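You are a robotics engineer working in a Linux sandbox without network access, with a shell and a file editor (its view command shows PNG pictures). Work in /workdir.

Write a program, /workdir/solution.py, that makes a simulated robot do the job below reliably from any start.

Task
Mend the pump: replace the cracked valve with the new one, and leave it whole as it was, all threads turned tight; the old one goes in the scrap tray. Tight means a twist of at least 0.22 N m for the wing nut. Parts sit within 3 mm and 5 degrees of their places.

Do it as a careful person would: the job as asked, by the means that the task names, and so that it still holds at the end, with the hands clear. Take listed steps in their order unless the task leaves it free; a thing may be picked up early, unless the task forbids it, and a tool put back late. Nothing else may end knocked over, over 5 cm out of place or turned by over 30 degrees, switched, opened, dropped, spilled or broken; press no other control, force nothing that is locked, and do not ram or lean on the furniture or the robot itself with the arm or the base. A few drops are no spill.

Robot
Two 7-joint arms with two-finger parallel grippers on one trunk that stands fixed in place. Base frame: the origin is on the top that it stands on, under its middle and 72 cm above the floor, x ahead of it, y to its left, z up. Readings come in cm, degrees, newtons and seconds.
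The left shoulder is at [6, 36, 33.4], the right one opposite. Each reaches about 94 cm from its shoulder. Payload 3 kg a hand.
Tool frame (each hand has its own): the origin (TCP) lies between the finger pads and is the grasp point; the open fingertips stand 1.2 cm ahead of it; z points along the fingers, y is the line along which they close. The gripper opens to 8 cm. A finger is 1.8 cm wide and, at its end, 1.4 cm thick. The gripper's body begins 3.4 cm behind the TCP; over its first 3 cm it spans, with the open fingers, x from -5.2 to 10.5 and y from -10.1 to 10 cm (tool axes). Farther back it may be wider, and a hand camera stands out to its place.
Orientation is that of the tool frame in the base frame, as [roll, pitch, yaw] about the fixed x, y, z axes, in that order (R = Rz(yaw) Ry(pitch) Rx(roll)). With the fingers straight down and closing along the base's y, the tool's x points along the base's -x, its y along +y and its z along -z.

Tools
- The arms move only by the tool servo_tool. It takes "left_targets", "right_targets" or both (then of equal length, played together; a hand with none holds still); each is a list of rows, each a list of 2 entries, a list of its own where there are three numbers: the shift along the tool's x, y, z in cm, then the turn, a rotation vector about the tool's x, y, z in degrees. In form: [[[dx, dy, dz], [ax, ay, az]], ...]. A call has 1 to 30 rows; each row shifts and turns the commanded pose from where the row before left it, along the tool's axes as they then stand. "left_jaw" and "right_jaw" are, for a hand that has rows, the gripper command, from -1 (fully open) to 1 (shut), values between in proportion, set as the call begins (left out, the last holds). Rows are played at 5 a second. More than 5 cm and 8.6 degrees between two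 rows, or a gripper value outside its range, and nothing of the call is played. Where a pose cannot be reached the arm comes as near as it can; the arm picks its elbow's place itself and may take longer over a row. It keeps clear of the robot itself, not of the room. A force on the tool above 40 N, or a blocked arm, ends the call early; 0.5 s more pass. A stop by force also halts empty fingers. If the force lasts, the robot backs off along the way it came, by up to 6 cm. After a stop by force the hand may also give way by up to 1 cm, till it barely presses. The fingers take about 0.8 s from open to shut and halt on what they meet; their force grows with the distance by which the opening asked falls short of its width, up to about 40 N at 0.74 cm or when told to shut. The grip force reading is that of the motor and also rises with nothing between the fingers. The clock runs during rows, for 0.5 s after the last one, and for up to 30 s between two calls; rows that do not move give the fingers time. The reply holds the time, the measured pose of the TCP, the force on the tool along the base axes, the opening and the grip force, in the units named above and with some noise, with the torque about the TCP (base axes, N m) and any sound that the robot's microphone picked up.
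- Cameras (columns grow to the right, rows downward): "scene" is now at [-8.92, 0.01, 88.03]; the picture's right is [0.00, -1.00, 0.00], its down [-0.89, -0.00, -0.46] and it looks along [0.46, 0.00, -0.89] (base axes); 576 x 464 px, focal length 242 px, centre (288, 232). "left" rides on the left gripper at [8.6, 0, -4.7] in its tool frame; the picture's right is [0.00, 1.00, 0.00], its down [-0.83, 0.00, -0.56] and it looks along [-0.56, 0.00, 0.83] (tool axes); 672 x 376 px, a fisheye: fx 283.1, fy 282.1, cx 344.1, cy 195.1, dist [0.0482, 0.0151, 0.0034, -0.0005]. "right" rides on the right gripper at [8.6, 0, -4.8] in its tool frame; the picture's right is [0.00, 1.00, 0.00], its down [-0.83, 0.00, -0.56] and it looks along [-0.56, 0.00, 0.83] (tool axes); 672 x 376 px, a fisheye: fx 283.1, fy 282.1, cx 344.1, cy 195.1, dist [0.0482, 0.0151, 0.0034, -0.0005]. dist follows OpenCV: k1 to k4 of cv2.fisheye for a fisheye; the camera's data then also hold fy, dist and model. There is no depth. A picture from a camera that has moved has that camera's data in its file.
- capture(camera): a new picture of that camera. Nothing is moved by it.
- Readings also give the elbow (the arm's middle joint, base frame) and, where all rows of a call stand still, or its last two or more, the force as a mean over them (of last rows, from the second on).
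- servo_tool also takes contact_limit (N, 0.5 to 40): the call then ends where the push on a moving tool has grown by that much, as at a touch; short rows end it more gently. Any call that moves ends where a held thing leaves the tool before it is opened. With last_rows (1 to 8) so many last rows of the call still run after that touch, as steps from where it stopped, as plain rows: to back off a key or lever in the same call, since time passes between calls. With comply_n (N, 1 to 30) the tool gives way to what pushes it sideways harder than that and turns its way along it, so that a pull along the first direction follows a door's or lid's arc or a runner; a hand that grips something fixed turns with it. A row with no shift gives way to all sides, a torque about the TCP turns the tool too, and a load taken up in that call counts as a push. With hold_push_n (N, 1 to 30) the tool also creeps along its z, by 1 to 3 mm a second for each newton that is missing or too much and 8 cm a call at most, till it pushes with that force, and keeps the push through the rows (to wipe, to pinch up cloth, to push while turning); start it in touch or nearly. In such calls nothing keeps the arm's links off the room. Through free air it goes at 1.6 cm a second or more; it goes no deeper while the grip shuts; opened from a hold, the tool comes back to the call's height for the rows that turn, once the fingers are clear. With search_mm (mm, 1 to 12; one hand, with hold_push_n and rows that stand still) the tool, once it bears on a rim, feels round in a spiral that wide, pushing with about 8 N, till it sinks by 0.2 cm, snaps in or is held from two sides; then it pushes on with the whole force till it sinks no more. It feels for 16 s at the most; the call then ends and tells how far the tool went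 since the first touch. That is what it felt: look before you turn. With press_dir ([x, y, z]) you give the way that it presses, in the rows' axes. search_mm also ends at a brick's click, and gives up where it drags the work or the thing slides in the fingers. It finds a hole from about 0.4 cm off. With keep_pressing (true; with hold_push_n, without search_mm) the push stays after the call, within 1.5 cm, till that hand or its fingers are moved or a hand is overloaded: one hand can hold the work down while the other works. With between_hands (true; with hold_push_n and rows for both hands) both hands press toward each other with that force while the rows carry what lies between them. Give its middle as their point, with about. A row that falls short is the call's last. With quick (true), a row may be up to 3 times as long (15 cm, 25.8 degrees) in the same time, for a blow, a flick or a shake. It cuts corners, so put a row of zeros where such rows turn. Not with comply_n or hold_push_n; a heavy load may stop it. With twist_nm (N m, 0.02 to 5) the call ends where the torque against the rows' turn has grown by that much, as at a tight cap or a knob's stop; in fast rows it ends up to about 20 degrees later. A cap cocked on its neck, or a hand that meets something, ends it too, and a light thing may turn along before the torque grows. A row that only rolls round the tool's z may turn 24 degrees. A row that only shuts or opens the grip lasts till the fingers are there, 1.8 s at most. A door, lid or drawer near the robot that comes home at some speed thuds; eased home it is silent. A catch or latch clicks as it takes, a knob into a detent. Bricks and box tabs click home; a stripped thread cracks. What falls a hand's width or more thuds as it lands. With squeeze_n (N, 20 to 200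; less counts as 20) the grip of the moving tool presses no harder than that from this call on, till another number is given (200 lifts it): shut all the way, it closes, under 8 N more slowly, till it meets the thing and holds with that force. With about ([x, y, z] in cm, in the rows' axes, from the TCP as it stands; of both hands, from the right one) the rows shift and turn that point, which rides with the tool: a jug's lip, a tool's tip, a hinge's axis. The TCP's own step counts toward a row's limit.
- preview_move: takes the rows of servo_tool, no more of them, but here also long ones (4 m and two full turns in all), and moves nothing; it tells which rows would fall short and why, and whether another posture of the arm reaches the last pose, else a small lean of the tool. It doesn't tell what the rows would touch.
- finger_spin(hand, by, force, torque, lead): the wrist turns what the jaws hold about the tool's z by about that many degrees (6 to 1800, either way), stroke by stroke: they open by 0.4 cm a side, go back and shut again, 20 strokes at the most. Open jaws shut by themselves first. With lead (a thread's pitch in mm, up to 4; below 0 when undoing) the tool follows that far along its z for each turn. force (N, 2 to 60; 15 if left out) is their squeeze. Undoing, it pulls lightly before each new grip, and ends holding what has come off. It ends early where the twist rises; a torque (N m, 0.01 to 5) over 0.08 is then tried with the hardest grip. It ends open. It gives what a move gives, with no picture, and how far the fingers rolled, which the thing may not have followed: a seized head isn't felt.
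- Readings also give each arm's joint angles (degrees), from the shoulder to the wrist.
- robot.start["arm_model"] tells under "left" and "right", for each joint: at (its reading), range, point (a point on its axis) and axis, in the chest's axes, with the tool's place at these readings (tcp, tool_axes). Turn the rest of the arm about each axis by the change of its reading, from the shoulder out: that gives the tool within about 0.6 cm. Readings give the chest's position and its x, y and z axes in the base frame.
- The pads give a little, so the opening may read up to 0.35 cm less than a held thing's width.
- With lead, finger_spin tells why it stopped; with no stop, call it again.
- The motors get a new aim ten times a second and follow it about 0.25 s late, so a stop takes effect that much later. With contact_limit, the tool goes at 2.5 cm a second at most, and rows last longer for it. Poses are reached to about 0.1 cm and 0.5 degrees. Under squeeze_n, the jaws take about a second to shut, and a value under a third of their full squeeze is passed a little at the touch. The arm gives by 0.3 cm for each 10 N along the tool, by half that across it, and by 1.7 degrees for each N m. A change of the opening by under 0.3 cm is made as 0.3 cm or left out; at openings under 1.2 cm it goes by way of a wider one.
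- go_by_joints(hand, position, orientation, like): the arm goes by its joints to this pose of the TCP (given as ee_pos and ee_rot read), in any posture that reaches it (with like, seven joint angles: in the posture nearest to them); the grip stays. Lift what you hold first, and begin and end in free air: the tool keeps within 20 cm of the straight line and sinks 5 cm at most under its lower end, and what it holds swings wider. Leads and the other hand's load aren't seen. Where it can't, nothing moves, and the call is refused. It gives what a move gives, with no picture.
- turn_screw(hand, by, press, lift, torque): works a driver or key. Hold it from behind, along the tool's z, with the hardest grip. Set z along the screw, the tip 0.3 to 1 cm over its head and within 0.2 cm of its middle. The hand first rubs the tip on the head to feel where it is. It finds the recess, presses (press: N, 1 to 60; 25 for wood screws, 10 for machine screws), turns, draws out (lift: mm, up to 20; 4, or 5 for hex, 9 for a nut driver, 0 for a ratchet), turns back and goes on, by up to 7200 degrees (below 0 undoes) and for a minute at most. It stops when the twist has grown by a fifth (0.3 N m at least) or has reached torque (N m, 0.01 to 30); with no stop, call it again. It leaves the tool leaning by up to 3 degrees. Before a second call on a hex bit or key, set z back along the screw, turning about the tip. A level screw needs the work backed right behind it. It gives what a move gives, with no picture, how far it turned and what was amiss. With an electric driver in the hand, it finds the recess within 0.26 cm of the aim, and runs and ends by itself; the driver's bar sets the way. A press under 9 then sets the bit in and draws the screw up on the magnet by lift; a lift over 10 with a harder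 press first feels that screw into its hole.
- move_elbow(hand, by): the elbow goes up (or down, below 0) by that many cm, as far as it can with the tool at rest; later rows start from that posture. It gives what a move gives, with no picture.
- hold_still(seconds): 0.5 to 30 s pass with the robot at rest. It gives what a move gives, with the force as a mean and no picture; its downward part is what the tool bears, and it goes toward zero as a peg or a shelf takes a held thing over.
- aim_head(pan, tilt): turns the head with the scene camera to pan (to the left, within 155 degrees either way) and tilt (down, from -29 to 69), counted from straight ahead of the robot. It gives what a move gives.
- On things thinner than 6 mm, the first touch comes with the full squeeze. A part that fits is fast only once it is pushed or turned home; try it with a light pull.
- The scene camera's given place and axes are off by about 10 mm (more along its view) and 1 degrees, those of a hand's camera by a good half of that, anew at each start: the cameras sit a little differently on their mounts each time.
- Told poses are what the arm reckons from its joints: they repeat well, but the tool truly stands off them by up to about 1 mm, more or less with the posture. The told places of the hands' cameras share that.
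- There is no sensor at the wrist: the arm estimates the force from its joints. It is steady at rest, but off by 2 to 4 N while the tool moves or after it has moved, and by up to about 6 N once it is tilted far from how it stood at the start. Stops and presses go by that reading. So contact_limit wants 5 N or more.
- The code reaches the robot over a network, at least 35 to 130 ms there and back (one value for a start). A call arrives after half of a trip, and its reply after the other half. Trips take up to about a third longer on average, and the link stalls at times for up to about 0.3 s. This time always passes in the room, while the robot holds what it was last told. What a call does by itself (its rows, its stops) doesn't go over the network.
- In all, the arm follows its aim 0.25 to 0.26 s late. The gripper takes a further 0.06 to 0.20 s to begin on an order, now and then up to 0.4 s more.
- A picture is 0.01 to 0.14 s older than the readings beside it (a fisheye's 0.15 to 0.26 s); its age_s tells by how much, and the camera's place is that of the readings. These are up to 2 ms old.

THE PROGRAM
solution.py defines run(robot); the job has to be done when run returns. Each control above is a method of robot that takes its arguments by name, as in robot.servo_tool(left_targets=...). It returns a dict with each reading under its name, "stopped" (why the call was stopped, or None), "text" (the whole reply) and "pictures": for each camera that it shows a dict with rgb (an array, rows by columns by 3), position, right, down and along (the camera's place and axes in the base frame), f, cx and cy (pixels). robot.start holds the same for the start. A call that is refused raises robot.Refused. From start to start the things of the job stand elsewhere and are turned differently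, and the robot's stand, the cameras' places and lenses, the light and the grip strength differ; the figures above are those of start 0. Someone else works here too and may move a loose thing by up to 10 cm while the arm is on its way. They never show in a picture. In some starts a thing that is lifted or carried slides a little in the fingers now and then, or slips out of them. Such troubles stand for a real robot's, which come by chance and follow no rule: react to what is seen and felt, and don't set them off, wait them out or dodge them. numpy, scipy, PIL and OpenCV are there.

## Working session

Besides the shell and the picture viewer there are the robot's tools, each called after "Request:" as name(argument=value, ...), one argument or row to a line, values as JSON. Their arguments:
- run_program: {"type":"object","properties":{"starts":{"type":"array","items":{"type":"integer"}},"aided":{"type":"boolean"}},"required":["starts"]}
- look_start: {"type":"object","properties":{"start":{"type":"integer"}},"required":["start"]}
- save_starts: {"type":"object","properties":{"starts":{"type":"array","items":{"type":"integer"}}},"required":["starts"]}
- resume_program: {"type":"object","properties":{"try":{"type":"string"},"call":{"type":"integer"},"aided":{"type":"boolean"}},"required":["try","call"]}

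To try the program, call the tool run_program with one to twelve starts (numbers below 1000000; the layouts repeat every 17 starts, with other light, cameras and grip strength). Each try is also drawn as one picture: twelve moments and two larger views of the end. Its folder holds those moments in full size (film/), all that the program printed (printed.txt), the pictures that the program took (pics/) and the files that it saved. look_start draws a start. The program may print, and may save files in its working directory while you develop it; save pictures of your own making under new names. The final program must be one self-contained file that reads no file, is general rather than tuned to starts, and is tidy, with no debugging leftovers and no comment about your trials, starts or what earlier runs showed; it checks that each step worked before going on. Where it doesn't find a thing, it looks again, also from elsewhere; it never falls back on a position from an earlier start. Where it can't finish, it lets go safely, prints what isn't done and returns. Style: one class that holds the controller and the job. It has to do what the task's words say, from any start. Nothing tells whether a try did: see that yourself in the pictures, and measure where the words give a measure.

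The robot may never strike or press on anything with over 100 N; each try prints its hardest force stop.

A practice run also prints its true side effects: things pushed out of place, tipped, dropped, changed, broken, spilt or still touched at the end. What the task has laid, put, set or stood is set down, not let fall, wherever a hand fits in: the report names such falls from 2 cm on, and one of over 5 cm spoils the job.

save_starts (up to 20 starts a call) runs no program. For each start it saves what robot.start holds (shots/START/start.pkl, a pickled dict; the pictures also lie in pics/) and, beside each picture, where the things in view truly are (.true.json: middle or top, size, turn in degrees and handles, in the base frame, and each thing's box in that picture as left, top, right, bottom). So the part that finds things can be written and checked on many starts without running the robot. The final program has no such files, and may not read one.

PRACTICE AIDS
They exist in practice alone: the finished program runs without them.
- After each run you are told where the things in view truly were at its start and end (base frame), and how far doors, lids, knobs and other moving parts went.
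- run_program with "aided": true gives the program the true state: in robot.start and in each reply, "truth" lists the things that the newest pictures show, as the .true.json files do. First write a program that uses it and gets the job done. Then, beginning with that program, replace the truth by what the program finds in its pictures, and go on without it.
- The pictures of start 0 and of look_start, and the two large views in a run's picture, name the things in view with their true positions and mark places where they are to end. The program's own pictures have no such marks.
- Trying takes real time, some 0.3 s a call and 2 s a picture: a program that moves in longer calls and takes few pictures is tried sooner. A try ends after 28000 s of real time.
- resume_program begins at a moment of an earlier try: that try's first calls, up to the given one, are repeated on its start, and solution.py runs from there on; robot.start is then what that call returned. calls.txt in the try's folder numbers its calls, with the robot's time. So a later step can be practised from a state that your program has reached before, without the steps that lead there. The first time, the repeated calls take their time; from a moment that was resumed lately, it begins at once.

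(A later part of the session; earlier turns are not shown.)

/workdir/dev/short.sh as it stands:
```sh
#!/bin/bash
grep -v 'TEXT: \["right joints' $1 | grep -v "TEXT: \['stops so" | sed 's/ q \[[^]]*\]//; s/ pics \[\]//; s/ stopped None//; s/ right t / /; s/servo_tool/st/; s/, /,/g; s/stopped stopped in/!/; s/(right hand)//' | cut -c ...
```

Request:
run_program(
  starts=[0,17,34,51],
  aided=true,
)

```text
start 0: the program ran to its end; ended at 171 s after 108 calls; force stops 1, the hardest at 40 N; side effects: none; picture: runs/010_start0/film.png
truly, at the start (base frame, cm): new valve middle [11.8, -11.1, 1.1], turned -87.0 degrees; pump barrel middle [13.9, 10.0, 12.6], turned -90.0 degrees; pump plunger middle [17.0, 10.0, 17.9], turned -90.0 degrees; wing nut middle [17.0, 16.4, 20.1], turned -90.0 degrees; wing nut middle [17.0, 3.6, 20.1], turned -90.0 degrees; scrap top [21.5, -23.0, 0.4], turned -92.0 degrees; leaflet middle [47.8, 32.5, 13.3], turned -83.0 degrees
truly, at the end (base frame, cm): new valve middle [11.8, -11.1, 1.1], turned -87.0 degrees; pump barrel middle [45.0, 0.1, 7.3], turned -91.0 degrees; pump plunger middle [42.1, -20.0, 8.1], turned -90.0 degrees; wing nut middle [32.7, 6.4, 1.2], turned -90.0 degrees; wing nut middle [32.0, -2.0, 1.2], turned -90.0 degrees; cracked valve middle [28.1, -9.9, 1.1], turned -88.0 degrees; scrap top [21.5, -23.0, 0.4], turned -92.0 degrees; leaflet middle [47.8, 32.5, 13.3], turned -83.0 degrees; scrap tray middle [21.5, -23.0, 1.1], turned -92.0 degrees
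s z of: [250.0, -180.0]", 'stops so far: 3, the hardest at 40 N']
 right t 166.7 pos [16.87, 10.05, 27.97] rot [179.8, 0.1, -51.9] F [-0.8, -2.0, -0.1] T [0.13, -0.04, 0.11] w 4.98 gf 0.1 q [88.6, -9.2, -11.8, 137.1, -2.1, 51.9, -49.8] stopped None pics []
     TEXT: ["right joints allow a turn about the tool's z of: [170.0, -160.0]", 'stops so far: 3, the hardest at 40 N']
 right t 169.2 pos [17.13, 10.04, 10.03] rot [-179.9, -0.2, -52.0] F [-1.7, -2.1, 1.8] T [0.21, -0.11, 0.09] w 4.98 gf 0.1 q [89.6, 13.5, -12.2, 142.4, 6.3, 24.5, -56.0] stopped None pics []
     TEXT: ["right joints allow a turn about the tool's z of: [200.0, -200.0]", 'stops so far: 3, the hardest at 40 N']
 right t 171.3 pos [17.0, 9.92, 29.91] rot [179.9, 0.2, -52.0] F [-0.3, -1.5, -0.4] T [0.13, 0.08, 0.03] w 4.98 gf 0.1 q [87.7, -10.9, -10.9, 135.9, -2.2, 54.8, -49.8] stopped None pics []
     TEXT: ["right joints allow a turn about the tool's z of: [170.0, -160.0]", 'stops so far: 3, the hardest at 40 N']
.                                                                                                                                                                                                                                                                                                                                                                                                                                                                                                                                                                                                                                                                                                                                                                                                                                                                                                                                                                                                                                                                                                                                                                                                                                                                                                                                                                                                                                                          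                                                                                                  .

start 17: the program ran to its end; ended at 109 s after 69 calls; force stops 0; side effects: gp nut is still touched; picture: runs/010_start17/film.png
truly, at the start (base frame, cm): new valve middle [11.8, -11.1, 1.1], turned -87.0 degrees; pump barrel middle [13.9, 10.0, 12.6], turned -90.0 degrees; pump plunger middle [17.0, 10.0, 17.9], turned -90.0 degrees; wing nut middle [17.0, 16.4, 20.1], turned -90.0 degrees; wing nut middle [17.0, 3.6, 20.1], turned -90.0 degrees; scrap top [21.5, -23.0, 0.4], turned -92.0 degrees; leaflet middle [47.8, 32.5, 13.3], turned -83.0 degrees
truly, at the end (base frame, cm): new valve middle [11.8, -11.1, 1.1], turned -87.0 degrees; pump barrel middle [13.9, 10.0, 12.6], turned -90.0 degrees; pump plunger middle [42.0, -19.9, 8.1], turned -90.0 degrees; wing nut middle [17.0, 16.4, 20.1], turned -90.0 degrees; wing nut middle [17.0, 3.6, 20.1], turned -95.0 degrees; scrap top [21.5, -23.0, 0.4], turned -92.0 degrees; leaflet middle [47.8, 32.5, 13.3], turned -83.0 degrees; scrap tray middle [21.5, -23.0, 1.1], turned -92.0 degrees
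 21.3]
servo_tool right t 106.7 pos [15.76, 5.7, 21.59] rot [179.6, 0.0, -89.9] F [-13.4, -3.1, 2.2] T [0.18, -0.07, 0.14] w 0.0 gf 31.0 q [46.8, -11.4, 30.5, 148.9, 9.4, 41.4, -20.4] stopped None pics []
     TEXT: ["right joints allow a turn about the tool's z of: [160.0, -190.0]"]
   NUT push5 [17.0, 3.6, 20.1] -95.0 0 [18.9, 21.3]
servo_tool right t 108.0 pos [15.8, 5.7, 21.59] rot [179.5, 0.0, -89.9] F [-16.5, -3.4, 2.8] T [0.18, -0.07, 0.1] w 0.0 gf 30.3 q [46.8, -11.4, 30.5, 148.9, 9.4, 41.5, -20.4] stopped None pics []
     TEXT: ["right joints allow a turn about the tool's z of: [160.0, -190.0]"]
   NUT push6 [17.0, 3.6, 20.1] -95.0 0 [18.9, 21.3]
servo_tool right t 109.3 pos [15.82, 5.71, 21.58] rot [179.5, -0.1, -89.9] F [-19.0, -4.2, 3.3] T [0.19, -0.05, 0.07] w 0.0 gf 30.6 q [46.8, -11.3, 30.5, 148.8, 9.4, 41.5, -20.5] stopped None pics []
     TEXT: ["right joints allow a turn about the tool's z of: [160.0, -190.0]"]
   NUT push7 [17.0, 3.6, 20.1] -95.0 0 [18.9, 21.3]
.                                                                                                                                                                                                                                                                                                                                                                                                                                                                                                                                                                                                                                                                                                                                                                                                                                                                                                                                                                                                                                                                                                                                                                                                                                                                                                                                                                                                                                                          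                                                                                                  .

start 34: the program ran to its end; ended at 113 s after 71 calls; force stops 0; side effects: gp nut is still touched; picture: runs/010_start34/film.png
truly, at the start (base frame, cm): new valve middle [11.8, -11.1, 1.1], turned -87.0 degrees; pump barrel middle [13.9, 10.0, 12.6], turned -90.0 degrees; pump plunger middle [17.0, 10.0, 17.9], turned -90.0 degrees; wing nut middle [17.0, 16.4, 20.1], turned -90.0 degrees; wing nut middle [17.0, 3.6, 20.1], turned -90.0 degrees; scrap top [21.5, -23.0, 0.4], turned -92.0 degrees; leaflet middle [47.8, 32.5, 13.3], turned -83.0 degrees
truly, at the end (base frame, cm): new valve middle [11.8, -11.1, 1.1], turned -87.0 degrees; pump barrel middle [13.9, 10.0, 12.6], turned -90.0 degrees; pump plunger middle [42.0, -19.9, 8.1], turned -90.0 degrees; wing nut middle [17.0, 16.4, 20.1], turned -90.0 degrees; wing nut middle [17.0, 3.6, 20.1], turned -99.0 degrees; scrap top [21.5, -23.0, 0.4], turned -92.0 degrees; scrap tray middle [21.5, -23.0, 1.1], turned -92.0 degrees; leaflet middle [47.8, 32.5, 13.3], turned -83.0 degrees
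servo_tool right t 110.3 pos [15.87, 5.73, 21.56] rot [179.6, -0.2, -90.1] F [-16.5, -1.8, -1.0] T [0.0, 0.25, -0.17] w 0.0 gf 27.0 q [47.8, -11.1, 29.4, 148.7, 8.6, 41.6, -19.7] stopped None pics []
     TEXT: ["right joints allow a turn about the tool's z of: [160.0, -190.0]"]
   NUT push5 [17.0, 3.6, 20.1] -99.0 0 [18.9, 21.3]
servo_tool right t 111.6 pos [15.9, 5.73, 21.56] rot [179.6, -0.2, -90.1] F [-19.4, -1.4, -0.9] T [-0.01, 0.27, -0.2] w 0.0 gf 27.3 q [47.8, -11.0, 29.3, 148.7, 8.7, 41.6, -19.8] stopped None pics []
     TEXT: ["right joints allow a turn about the tool's z of: [160.0, -190.0]"]
   NUT push6 [17.0, 3.6, 20.1] -99.0 0 [18.9, 21.3]
servo_tool right t 112.9 pos [15.91, 5.73, 21.56] rot [179.5, -0.3, -90.2] F [-20.6, -4.7, 0.1] T [-0.02, 0.27, -0.24] w 0.0 gf 27.1 q [47.8, -11.0, 29.4, 148.6, 8.6, 41.8, -19.6] stopped None pics []
     TEXT: ["right joints allow a turn about the tool's z of: [160.0, -190.0]"]
   NUT push7 [17.0, 3.6, 20.1] -99.0 0 [18.9, 21.3]
.                                                                                                                                                                                                                                                                                                                                                                                                                                                                                                                                                                                                                                                                                                                                                                                                                                                                                                                                                                                                                                                                                                                                                                                                                                                                                                                                                                                                                                                          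                                                                                                  .

start 51: the program ran to its end; ended at 108 s after 69 calls; force stops 0; side effects: gp nut is still touched; picture: runs/010_start51/film.png
truly, at the start (base frame, cm): new valve middle [11.8, -11.1, 1.1], turned -87.0 degrees; pump barrel middle [13.9, 10.0, 12.6], turned -90.0 degrees; pump plunger middle [17.0, 10.0, 17.9], turned -90.0 degrees; wing nut middle [17.0, 16.4, 20.1], turned -90.0 degrees; wing nut middle [17.0, 3.6, 20.1], turned -90.0 degrees; scrap top [21.5, -23.0, 0.4], turned -92.0 degrees; leaflet middle [47.8, 32.5, 13.3], turned -83.0 degrees
truly, at the end (base frame, cm): new valve middle [11.8, -11.1, 1.1], turned -87.0 degrees; pump barrel middle [13.9, 10.0, 12.6], turned -90.0 degrees; pump plunger middle [41.9, -19.9, 8.1], turned -90.0 degrees; wing nut middle [17.0, 16.4, 20.1], turned -90.0 degrees; wing nut middle [17.0, 3.6, 20.1], turned -96.0 degrees; scrap top [21.5, -23.0, 0.4], turned -92.0 degrees; leaflet middle [47.8, 32.5, 13.3], turned -83.0 degrees; scrap tray middle [21.5, -23.0, 1.1], turned -92.0 degrees
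]
servo_tool right t 105.1 pos [15.73, 5.72, 21.62] rot [179.5, 0.0, -90.0] F [-13.6, -1.4, 3.8] T [-0.05, 0.13, -0.08] w 0.0 gf 23.3 q [49.2, -11.1, 28.2, 148.8, 8.6, 41.4, -19.6] stopped None pics []
     TEXT: ["right joints allow a turn about the tool's z of: [160.0, -190.0]"]
   NUT push5 [17.0, 3.6, 20.1] -96.0 0 [18.9, 21.3]
servo_tool right t 106.5 pos [15.77, 5.75, 21.62] rot [179.5, 0.0, -90.0] F [-16.9, -0.9, 3.9] T [-0.07, 0.14, -0.11] w 0.0 gf 23.9 q [49.1, -11.1, 28.1, 148.8, 8.7, 41.5, -19.7] stopped None pics []
     TEXT: ["right joints allow a turn about the tool's z of: [160.0, -190.0]"]
   NUT push6 [17.0, 3.6, 20.1] -96.0 0 [18.9, 21.3]
servo_tool right t 107.7 pos [15.8, 5.74, 21.62] rot [179.4, 0.0, -89.9] F [-19.3, -0.6, 4.0] T [-0.07, 0.15, -0.13] w 0.0 gf 23.9 q [49.1, -11.1, 28.1, 148.8, 8.7, 41.5, -19.8] stopped None pics []
     TEXT: ["right joints allow a turn about the tool's z of: [160.0, -190.0]"]
   NUT push7 [17.0, 3.6, 20.1] -96.0 0 [18.9, 21.3]
.                                                                                                                                                                                                                                                                                                                                                                                                                                                                                                                                                                                                                                                                                                                                                                                                                                                                                                                                                                                                                                                                                                                                                                                                                                                                                                                                                                                                                                                          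                                                                                                  .
```

```bash
cd /workdir; for s in 17 34 51; do echo == $s; dev/short.sh runs/010_start$s/printed.txt 150 | awk '/NUT nc/{f=1} f' | grep -E "NUT|!" | cut -c1-120 | tr -s ' ' | paste -sd' ' | sed 's/NUT /\n/g' | head -24; done; dev/short.sh runs/010_start17/printed.txt 110 | tail -19 | grep ^st
```

```text
== 17
 
nc [17.0,3.6,20.8] -33.0 0 [19.6,22.0]  
ng [17.0,3.6,20.8] -33.0 0 [19.6,22.0]  
nd [17.0,3.6,22.7] -32.0 0 [21.5,23.9]  
up [17.0,3.6,22.8] -102.0 0 [21.6,24.0]  57.8 pos [17.03,3.61,21.16] rot [-180.0,0.0,-103.3] F [-0.8,0.9,0.6] T [-0.12,-0.1,0.19] w 1.5 gf 40.0 ! row 10 : the f  
on [17.0,3.6,20.8] -103.0 0 [19.6,22.0]  
on3 [17.0,3.6,20.8] -103.0 0 [19.6,22.0]  
in0 [17.0,3.6,20.7] -52.0 0 [19.5,21.9]  
in1 [17.0,3.6,20.6] -51.0 0 [19.4,21.8]  
in2 [17.0,3.6,20.5] -53.0 0 [19.3,21.7]  
in3 [17.0,3.6,20.4] -51.0 0 [19.2,21.6]  
slow0 [17.0,3.6,20.3] 127.0 0 [19.1,21.5]  
slow1 [17.0,3.6,20.2] -49.0 0 [19.0,21.4]  
slow2 [17.0,3.6,20.2] 129.0 0 [19.0,21.4]  
slow3 [17.0,3.6,20.1] -51.0 0 [18.9,21.3] st 99.0 pos [15.63,5.7,21.58] rot [179.7,0.2,-89.9] F [-1.7,-1.1,0.3] T [0.2,-0.14,0.28] w 0.0 gf 30.9 ! row 8 : the for  
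slow4 [17.0,3.6,20.1] -95.0 0 [18.9,21.3]  
push0 [17.0,3.6,20.1] -95.0 0 [18.9,21.3]  
push1 [17.0,3.6,20.1] -95.0 0 [18.9,21.3]  
push2 [17.0,3.6,20.1] -95.0 0 [18.9,21.3]  
push3 [17.0,3.6,20.1] -95.0 0 [18.9,21.3]  
push4 [17.0,3.6,20.1] -95.0 0 [18.9,21.3]  
push5 [17.0,3.6,20.1] -95.0 0 [18.9,21.3]  
push6 [17.0,3.6,20.1] -95.0 0 [18.9,21.3]  
push7 [17.0,3.6,20.1] -95.0 0 [18.9,21.3]
== 34
 
nc [17.0,3.6,20.8] -31.0 0 [19.6,22.0]  
ng [17.0,3.6,20.8] -31.0 0 [19.6,22.0]  
nd [17.0,3.6,22.8] -31.0 0 [21.6,24.0]  
up [17.0,3.6,22.6] -101.0 0 [21.4,23.8]  59.3 pos [16.99,3.55,21.15] rot [-179.9,0.0,-101.2] F [-0.2,-1.9,1.0] T [0.32,0.03,-0.03] w 1.51 gf 35.8 ! row 9 : the   
on [17.0,3.6,20.8] -101.0 0 [19.6,22.0]  
on2 [17.0,3.6,20.8] -149.0 0 [19.6,22.0]  
on3 [17.0,3.6,20.8] -149.0 0 [19.6,22.0]  
in0 [17.0,3.6,20.7] -90.0 0 [19.5,21.9]  
in1 [17.0,3.6,20.6] -91.0 0 [19.4,21.8]  
in2 [17.0,3.6,20.5] -92.0 0 [19.3,21.7]  
in3 [17.0,3.6,20.4] -91.0 0 [19.1,21.6]  
slow0 [17.0,3.6,20.3] 90.0 0 [19.1,21.5]  
slow1 [17.0,3.6,20.2] -89.0 0 [19.0,21.4]  
slow2 [17.0,3.6,20.2] 92.0 0 [19.0,21.4]  
slow3 [17.0,3.6,20.1] -84.0 0 [18.9,21.3] st 102.5 pos [15.7,5.75,21.56] rot [179.5,-0.3,-90.0] F [-2.6,-1.1,0.3] T [0.06,0.16,-0.07] w 0.0 gf 27.3 ! row 3 : the   
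slow4 [17.0,3.6,20.1] -99.0 0 [18.9,21.3]  
push0 [17.0,3.6,20.1] -99.0 0 [18.9,21.3]  
push1 [17.0,3.6,20.1] -99.0 0 [18.9,21.3]  
push2 [17.0,3.6,20.1] -99.0 0 [18.9,21.3]  
push3 [17.0,3.6,20.1] -99.0 0 [18.9,21.3]  
push4 [17.0,3.6,20.1] -99.0 0 [18.9,21.3]  
push5 [17.0,3.6,20.1] -99.0 0 [18.9,21.3]  
push6 [17.0,3.6,20.1] -99.0 0 [18.9,21.3]  
== 51
 
nc [17.0,3.6,20.8] -33.0 0 [19.6,22.0]  
ng [17.0,3.6,20.8] -33.0 0 [19.6,22.0]  
nd [17.0,3.6,22.8] -33.0 0 [21.5,24.0]  
up [17.0,3.6,22.7] -103.0 0 [21.5,23.9]  57.9 pos [16.97,3.62,21.1] rot [179.8,0.1,-103.2] F [-0.7,0.1,1.6] T [-0.02,-0.04,0.13] w 1.52 gf 31.9 ! row 10 : the f  
on [17.0,3.6,20.8] -103.0 0 [19.6,22.0]  
on3 [17.0,3.6,20.8] -103.0 0 [19.6,22.0]  
in0 [17.0,3.6,20.7] -53.0 0 [19.5,21.9]  
in1 [17.0,3.6,20.6] -54.0 0 [19.4,21.8]  
in2 [17.0,3.6,20.5] -50.0 0 [19.3,21.7]  
in3 [17.0,3.6,20.4] -53.0 0 [19.2,21.6]  
slow0 [17.0,3.6,20.3] 130.0 0 [19.1,21.5]  
slow1 [17.0,3.6,20.2] -55.0 0 [19.0,21.4]  
slow2 [17.0,3.6,20.2] 129.0 0 [19.0,21.4]  
slow3 [17.0,3.6,20.1] -51.0 0 [18.9,21.3] st 97.8 pos [15.6,5.72,21.62] rot [179.7,0.2,-90.0] F [-1.7,0.3,1.2] T [-0.05,0.07,0.03] w 0.0 gf 24.2 ! row 8 : the for  
slow4 [17.0,3.6,20.1] -96.0 0 [18.9,21.3]  
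push0 [17.0,3.6,20.1] -96.0 0 [18.9,21.3]  
push1 [17.0,3.6,20.1] -96.0 0 [18.9,21.3]  
push2 [17.0,3.6,20.1] -96.0 0 [18.9,21.3]  
push3 [17.0,3.6,20.1] -96.0 0 [18.9,21.3]  
push4 [17.0,3.6,20.1] -96.0 0 [18.9,21.3]  
push5 [17.0,3.6,20.1] -96.0 0 [18.9,21.3]  
push6 [17.0,3.6,20.1] -96.0 0 [18.9,21.3]  
push7 [17.0,3.6,20.1] -96.0 0 [18.9,21.3]
st 99.0 pos [15.63,5.7,21.58] rot [179.7,0.2,-89.9] F [-1.7,-1.1,0.3] T [0.2,-0.14,0.28] w 0.0 gf 30.9 ! row 8
st 100.3 pos [15.66,5.69,21.58] rot [179.7,0.2,-89.9] F [-3.5,-1.9,0.6] T [0.23,-0.12,0.25] w 0.0 gf 30.6
st 101.5 pos [15.67,5.69,21.59] rot [179.7,0.1,-89.9] F [-6.5,-2.3,1.2] T [0.19,-0.13,0.21] w 0.0 gf 30.8
st 102.8 pos [15.68,5.69,21.59] rot [179.7,0.1,-89.9] F [-7.3,-2.4,1.2] T [0.21,-0.12,0.23] w 0.0 gf 30.9
st 104.1 pos [15.71,5.69,21.59] rot [179.6,0.1,-89.9] F [-9.7,-2.8,1.6] T [0.22,-0.09,0.18] w 0.0 gf 30.7
st 105.4 pos [15.75,5.7,21.59] rot [179.6,0.0,-89.9] F [-12.9,-3.2,2.0] T [0.2,-0.1,0.15] w 0.0 gf 31.1
st 106.7 pos [15.76,5.7,21.59] rot [179.6,0.0,-89.9] F [-13.4,-3.1,2.2] T [0.18,-0.07,0.14] w 0.0 gf 31.0
st 108.0 pos [15.8,5.7,21.59] rot [179.5,0.0,-89.9] F [-16.5,-3.4,2.8] T [0.18,-0.07,0.1] w 0.0 gf 30.3
st 109.3 pos [15.82,5.71,21.58] rot [179.5,-0.1,-89.9] F [-19.0,-4.2,3.3] T [0.19,-0.05,0.07] w 0.0 gf 30.6
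```

```bash
cd /workdir; ls; ls dev runs; cat dev/base.py; cat dev/kin.py
```

```text
dev
pics
runs
shots
solution.py
start0
dev:
base.py
e1.py
e2.py
e3.py
e4.py
e5.py
e6.py
e7.py
e8.py
kin.py
short.sh
t1.py
t2.py
t3.py
view.py

runs:
002_start1
003_start0
004_start0
005_start0
006_start0
007_start0
008_start1
008_start12
008_start14
008_start4
009_start0
009_start17
009_start34
009_start51
010_start0
010_start17
010_start34
010_start51
import numpy as np, cv2, pickle, time
from scipy.spatial.transform import Rotation as Rot
np.set_printoptions(precision=2, suppress=True, linewidth=200)

CAM_POS = np.array([8.6, 0, -4.75])
CAM_AX = np.array([[0,1,0],[-0.827,0,-0.562],[-0.562,0,0.827]]).T  # columns right, down, along in tool

def down(yaw=0.0):
    return Rot.from_euler('z', yaw, degrees=True).as_matrix() @ np.diag([-1.,1,-1])

class Dev:
    def __init__(s, robot):
        s.r = robot; s.last = robot.start; s.n = 0
    def pose(s, h):
        return np.array(s.last[h+'_ee_pos'], float), Rot.from_euler('xyz', s.last[h+'_ee_rot'], degrees=True).as_matrix()
    def rows(s, h, p, R, step=4.5, turn=8.0, frm=None):
        p0, R0 = frm if frm else s.pose(h)
        rv = Rot.from_matrix(R0.T @ R).as_rotvec()
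        n = int(max(1, np.ceil(np.linalg.norm(p-p0)/step), np.ceil(np.degrees(np.linalg.norm(rv))/turn)))
        out = []; Rc = R0
        dR = Rot.from_rotvec(rv/n).as_matrix()
        for i in range(n):
            out.append([(Rc.T @ (np.array(p)-p0)/n).tolist(), np.degrees(rv/n).tolist()])
            Rc = Rc @ dR
        return out
    def report(s, h, tag=''):
        L = s.last
        print(tag, h, 't', L['t'], 'pos', L[h+'_ee_pos'], 'rot', L[h+'_ee_rot'], 'F', L[h+'_contact_force'], 'T', L[h+'_ft_torque'], 'w', L[h+'_grip_width'], 'gf', L[h+'_finger_force'], 'q', L[h+'_joint angles'], 'stopped', L['stopped'], 'pics', list(L.get('pictures', {})))
        extra = [l for l in L['text'].split('\n') if not l.startswith(('left_', 'right_', 't:', 'chest', 'head pan'))]
        if extra: print('     TEXT:', extra)
    def go(s, h, p, R=None, step=4.5, turn=8.0, tag='', **kw):
        if R is None: R = s.pose(h)[1]
        rows = s.rows(h, np.array(p, float), R, step, turn)
        while rows:
            s.last = s.r.servo_tool(**{h+'_targets': rows[:30]}, **kw)
            rows = rows[30:]
            if s.last['stopped']: break
        s.report(h, tag)
        return s.last
    def jaw(s, h, w, n=4, **kw):
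        s.last = s.r.servo_tool(**{h+'_targets': [[[0,0,0],[0,0,0]]]*n, h+'_jaw': float(np.clip(1-w/4, -1, 1))}, **kw)
        s.report(h, 'jaw')
    def call(s, name, h, **kw):
        s.last = getattr(s.r, name)(**kw); s.report(h, name); return s.last
    def snap(s, cam, name):
        out = s.r.capture(camera=cam)
        pic = out['pictures'][cam]
        pic = dict(pic)
        if cam != 'scene': pic['tool'] = s.pose(cam)
        pic['truth'] = out.get('truth')
        pickle.dump(pic, open(f'{name}.pkl', 'wb'))
        return pic
    @staticmethod
    def camera_pose(cam, target, up=(0,0,-1)):
        """tool pose for camera at cam looking at target, picture's up toward 'up'"""
        a = np.array(target, float) - cam; a /= np.linalg.norm(a)
        d = -np.array(up, float); d -= a*(a@d); d /= np.linalg.norm(d)
        r = np.cross(d, a)
        R = np.column_stack([r, d, a]) @ np.linalg.inv(CAM_AX)
        R = Rot.from_matrix(R).as_matrix()
        return np.array(cam) - R @ CAM_POS, R

def truth(L, names=None):
    for t in L.get('truth') or []:
        if names and not any(n in t['name'] for n in names): continue
        print('       *', t['name'], t.get('centre', t.get('top')), t['size'], t['yaw'], t.get('tilt'), t.get('foot_top_z'), {k:v for k,v in t.items() if k not in ('name','centre','top','size','yaw','tilt','foot_top_z','box')})
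import numpy as np, cv2, pickle
from scipy.spatial.transform import Rotation as Rot
np.set_printoptions(precision=2, suppress=True, linewidth=200)
DH = [(0,33.4,0),(0,0,-90),(0,31.6,90),(8.25,0,90),(-8.25,38.4,-90),(0,0,90),(8.8,0,90)]
SIGN = np.array([1,1,1,-1,1,-1,1.]); OFF = np.array([0,0,0,0,0,180,45.])
LO = np.array([-164,-99,-164,6,-164,-33,-209.]); HI = np.array([164,99,164,174,164,179,119.])
def frames(hand, q):
    """q (...,7) readings -> (...,9,4,4): link0..7, tool"""
    q = np.radians(np.asarray(q,float)*SIGN+OFF)
    T = np.broadcast_to(np.eye(4), q.shape[:-1]+(4,4)).copy(); T[...,:3,3] = [6,-36,0]
    out=[T]
    for i,(a,d,al) in enumerate(DH):
        c,s=np.cos(q[...,i]),np.sin(q[...,i]); ca,sa=np.cos(np.radians(al)),np.sin(np.radians(al))
        A=np.zeros(q.shape[:-1]+(4,4)); 
        A[...,0,0]=c;A[...,0,1]=-s;A[...,0,3]=a
        A[...,1,0]=s*ca;A[...,1,1]=c*ca;A[...,1,2]=-sa;A[...,1,3]=-d*sa
        A[...,2,0]=s*sa;A[...,2,1]=c*sa;A[...,2,2]=ca;A[...,2,3]=d*ca;A[...,3,3]=1
        T=T@A; out.append(T)
    A=np.eye(4);A[:3,:3]=Rot.from_euler('z',135,degrees=True).as_matrix();A[2,3]=20.7
    out.append(T@A)
    F=np.stack(out,-3)
    if hand=='left':
        F=np.diag([1,-1,1,1.])@F
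    return F
def project(pic, P, pos=None, R=None):
    pos = pic['position'] if pos is None else pos
    R = np.column_stack([pic['right'],pic['down'],pic['along']]) if R is None else R
    c=(np.asarray(P,float)-pos)@R
    if 'dist' not in pic:
        return np.stack([pic['cx']+pic['f']*c[...,0]/c[...,2], pic['cy']+pic['f']*c[...,1]/c[...,2]],-1)
    r=np.hypot(c[...,0],c[...,1])+1e-9; th=np.arctan2(r,c[...,2]); k=pic['dist']; t2=th*th
    d=th*(1+t2*(k[0]+t2*(k[1]+t2*(k[2]+t2*k[3]))))/r
    return np.stack([pic['cx']+pic['f']*c[...,0]*d, pic['cy']+pic['fy']*c[...,1]*d],-1)
def ray(pic, uv):
    uv=np.asarray(uv,float)
    x=(uv[...,0]-pic['cx'])/pic['f']; y=(uv[...,1]-pic['cy'])/pic.get('fy',pic['f'])
    if 'dist' in pic:
        r=np.hypot(x,y)+1e-12; th=r.copy(); k=pic['dist']
        for _ in range(12):
            t2=th*th; th=r/(1+t2*(k[0]+t2*(k[1]+t2*(k[2]+t2*k[3]))))
        c=np.stack([x/r*np.sin(th),y/r*np.sin(th),np.cos(th)],-1)
    else:
        c=np.stack([x,y,np.ones_like(x)],-1); c/=np.linalg.norm(c,axis=-1,keepdims=True)
    return c@np.array([pic['right'],pic['down'],pic['along']])
def tri(*obs):
    A=np.zeros((3,3));b=np.zeros(3)
    for pic,uv in obs:
        d=ray(pic,uv);M=np.eye(3)-np.outer(d,d);A+=M;b+=M@pic['position']
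    X=np.linalg.solve(A,b)
    return X,[np.round(project(p,X)-uv,1) for p,uv in obs]
def L(p): return pickle.load(open(p,'rb'))

# (link, from, to, radius, count)
RODS = [
 (0,(0,0,3),(0,0,12),6.6,3),(0,(-9,-3,3),(-9,3,3),6.4,2),(0,(-5,-3,3),(-5,3,3),6.4,2),(0,(-6,0,7),(-6,0,7),6.5,1),
 (1,(0,0,-19),(0,0,-13),5.6,2),(1,(0,-1.8,-9.7),(0,-7.4,0),5.6,4),(1,(0,-3,0),(0,-1,-5),5.6,2),
 (2,(0,0,7.4),(0,-13,0),5.6,5),(2,(0,0,3),(0,-5,1),5.6,2),(2,(0,-16,0),(0,-19,0),5.6,2),
 (3,(0,0,-10),(8.25,5.6,0),5.6,5),(3,(8.25,2,0),(4,1,-5),5.6,2),
 (4,(0,0,5.6),(-8.25,10,0),5.6,5),(4,(0,0,2),(-4,5,1),5.6,2),
 (5,(0,0,-26),(0,0,-22),5.6,2),(5,(0,3,-18),(0,3,-18),5.4,1),(5,(0,6.5,-14),(0,9,-5),3.8,4),(5,(0,5.5,0),(0,8,0),5.2,2),
 (6,(0,0,0),(8.8,0,0),5.1,4),(6,(8.8,3.9,0),(8.8,3.9,0),4.8,1),
 (7,(0,0,4),(0,0,7.5),4.6,2),(7,(3.3,3.3,8.3),(5.5,5.5,8.5),2.5,2),
 (8,(0,-7.7,-5.9),(0,7.7,-5.9),2.7,9),(8,(0,-7.5,-8.2),(0,7.5,-8.2),3.1,7),
 (8,(-3.9,0,-5.2),(-3.9,0,-7),2.4,2),(8,(9.2,0,-5.8),(9.2,0,-5.8),2.3,1),(8,(3.5,0,-8.7),(7,0,-6.9),1.0,4),
]
LINK=np.concatenate([[l]*n for l,a,b,r,n in RODS]); CEN=np.concatenate([np.linspace(a,b,n) for l,a,b,r,n in RODS]); RAD=np.concatenate([[r]*n for l,a,b,r,n in RODS])
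def spheres(hand,q):
    F=frames(hand,q)[...,LINK,:,:]
    return (F[...,:3,:3]@CEN[...,None])[...,0]+F[...,:3,3]
def draw_spheres(im,pic,C,R,s=1,col=(0,255,0)):
    for c,r in zip(C,R):
        v=c-pic['position'];D=np.linalg.norm(v)
        if D<r*1.05 or v@pic['along']<0.2*D: continue
        v/=D;a=np.cross(v,[0.3,0.5,0.8]);a/=np.linalg.norm(a);b=np.cross(v,a);t=np.linspace(0,2*np.pi,40)[:,None]
        rr=r*np.sqrt(1-(r/D)**2)
        uv=project(pic,c-v*r*r/D+rr*(a*np.cos(t)+b*np.sin(t)))
        cv2.polylines(im,[np.round((uv+0.5)*s).astype(np.int32)],True,col,1,cv2.LINE_AA)

def rz(a):
    a=np.asarray(a,float);c,s=np.cos(a),np.sin(a);M=np.zeros(a.shape+(3,3));M[...,0,0]=c;M[...,1,1]=c;M[...,0,1]=-s;M[...,1,0]=s;M[...,2,2]=1;return M
RX=Rot.from_euler('x',90,degrees=True).as_matrix()
def ik(hand,p,R,step=4):
    p=np.array(p,float)
    if hand=='left':
        M=np.diag([1,-1,1.]);p=M@p;R=M@R@M
    q7=np.radians(np.arange(-164,164.1,step))
    R6=R@rz(np.radians(-135))@rz(-q7)@RX.T
    W=p-20.7*R[:,2]-8.8*R6[:,:,0]
    S=np.array([6,-36,33.4])
    v6=np.einsum('nij,ni->nj',R6,S-W)
    a,b=np.hypot(31.6,8.25),np.hypot(38.4,8.25)
    with np.errstate(invalid='ignore'):
        q4=np.arccos((a*a+b*b-(v6**2).sum(1))/(2*a*b))-np.pi-np.arctan2(8.25,31.6)-np.arctan2(8.25,38.4)
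        vx=-8.25*np.cos(q4)-31.6*np.sin(q4)+8.25; vz=8.25*np.sin(q4)-31.6*np.cos(q4)-38.4
        s5=np.arcsin(v6[:,2]/vx)
    out=[]
    for q5 in (s5,np.where(s5>0,np.pi,-np.pi)-s5):
        q6=(np.arctan2(vz,vx*np.cos(q5))-np.arctan2(v6[:,1],v6[:,0]))%(2*np.pi)
        R3=R6@rz(-q6)@RX.T@rz(-q5)@RX@rz(-q4)@RX.T
        for sg in (1,-1):
            q2=sg*np.arccos(np.clip(R3[:,2,2],-1,1));q1=np.arctan2(sg*R3[:,1,2],sg*R3[:,0,2]);q3=np.arctan2(sg*R3[:,2,1],-sg*R3[:,2,0])
            out.append(np.stack([q1,q2,q3,q4,q5,q6,q7],1))
    Q=(np.degrees(np.concatenate(out))-OFF)*SIGN
    return Q[np.all((Q>LO)&(Q<HI),1)]
def down(yaw=0.0): return rz(np.radians(yaw))@np.diag([-1.,1,-1])
def lean(yaw,tilt,az):
    """hand's back leans by tilt toward azimuth az"""
    a=np.radians(az);return Rot.from_rotvec(np.radians(tilt)*np.array([-np.sin(a),np.cos(a),0])).as_matrix()@down(yaw)
```

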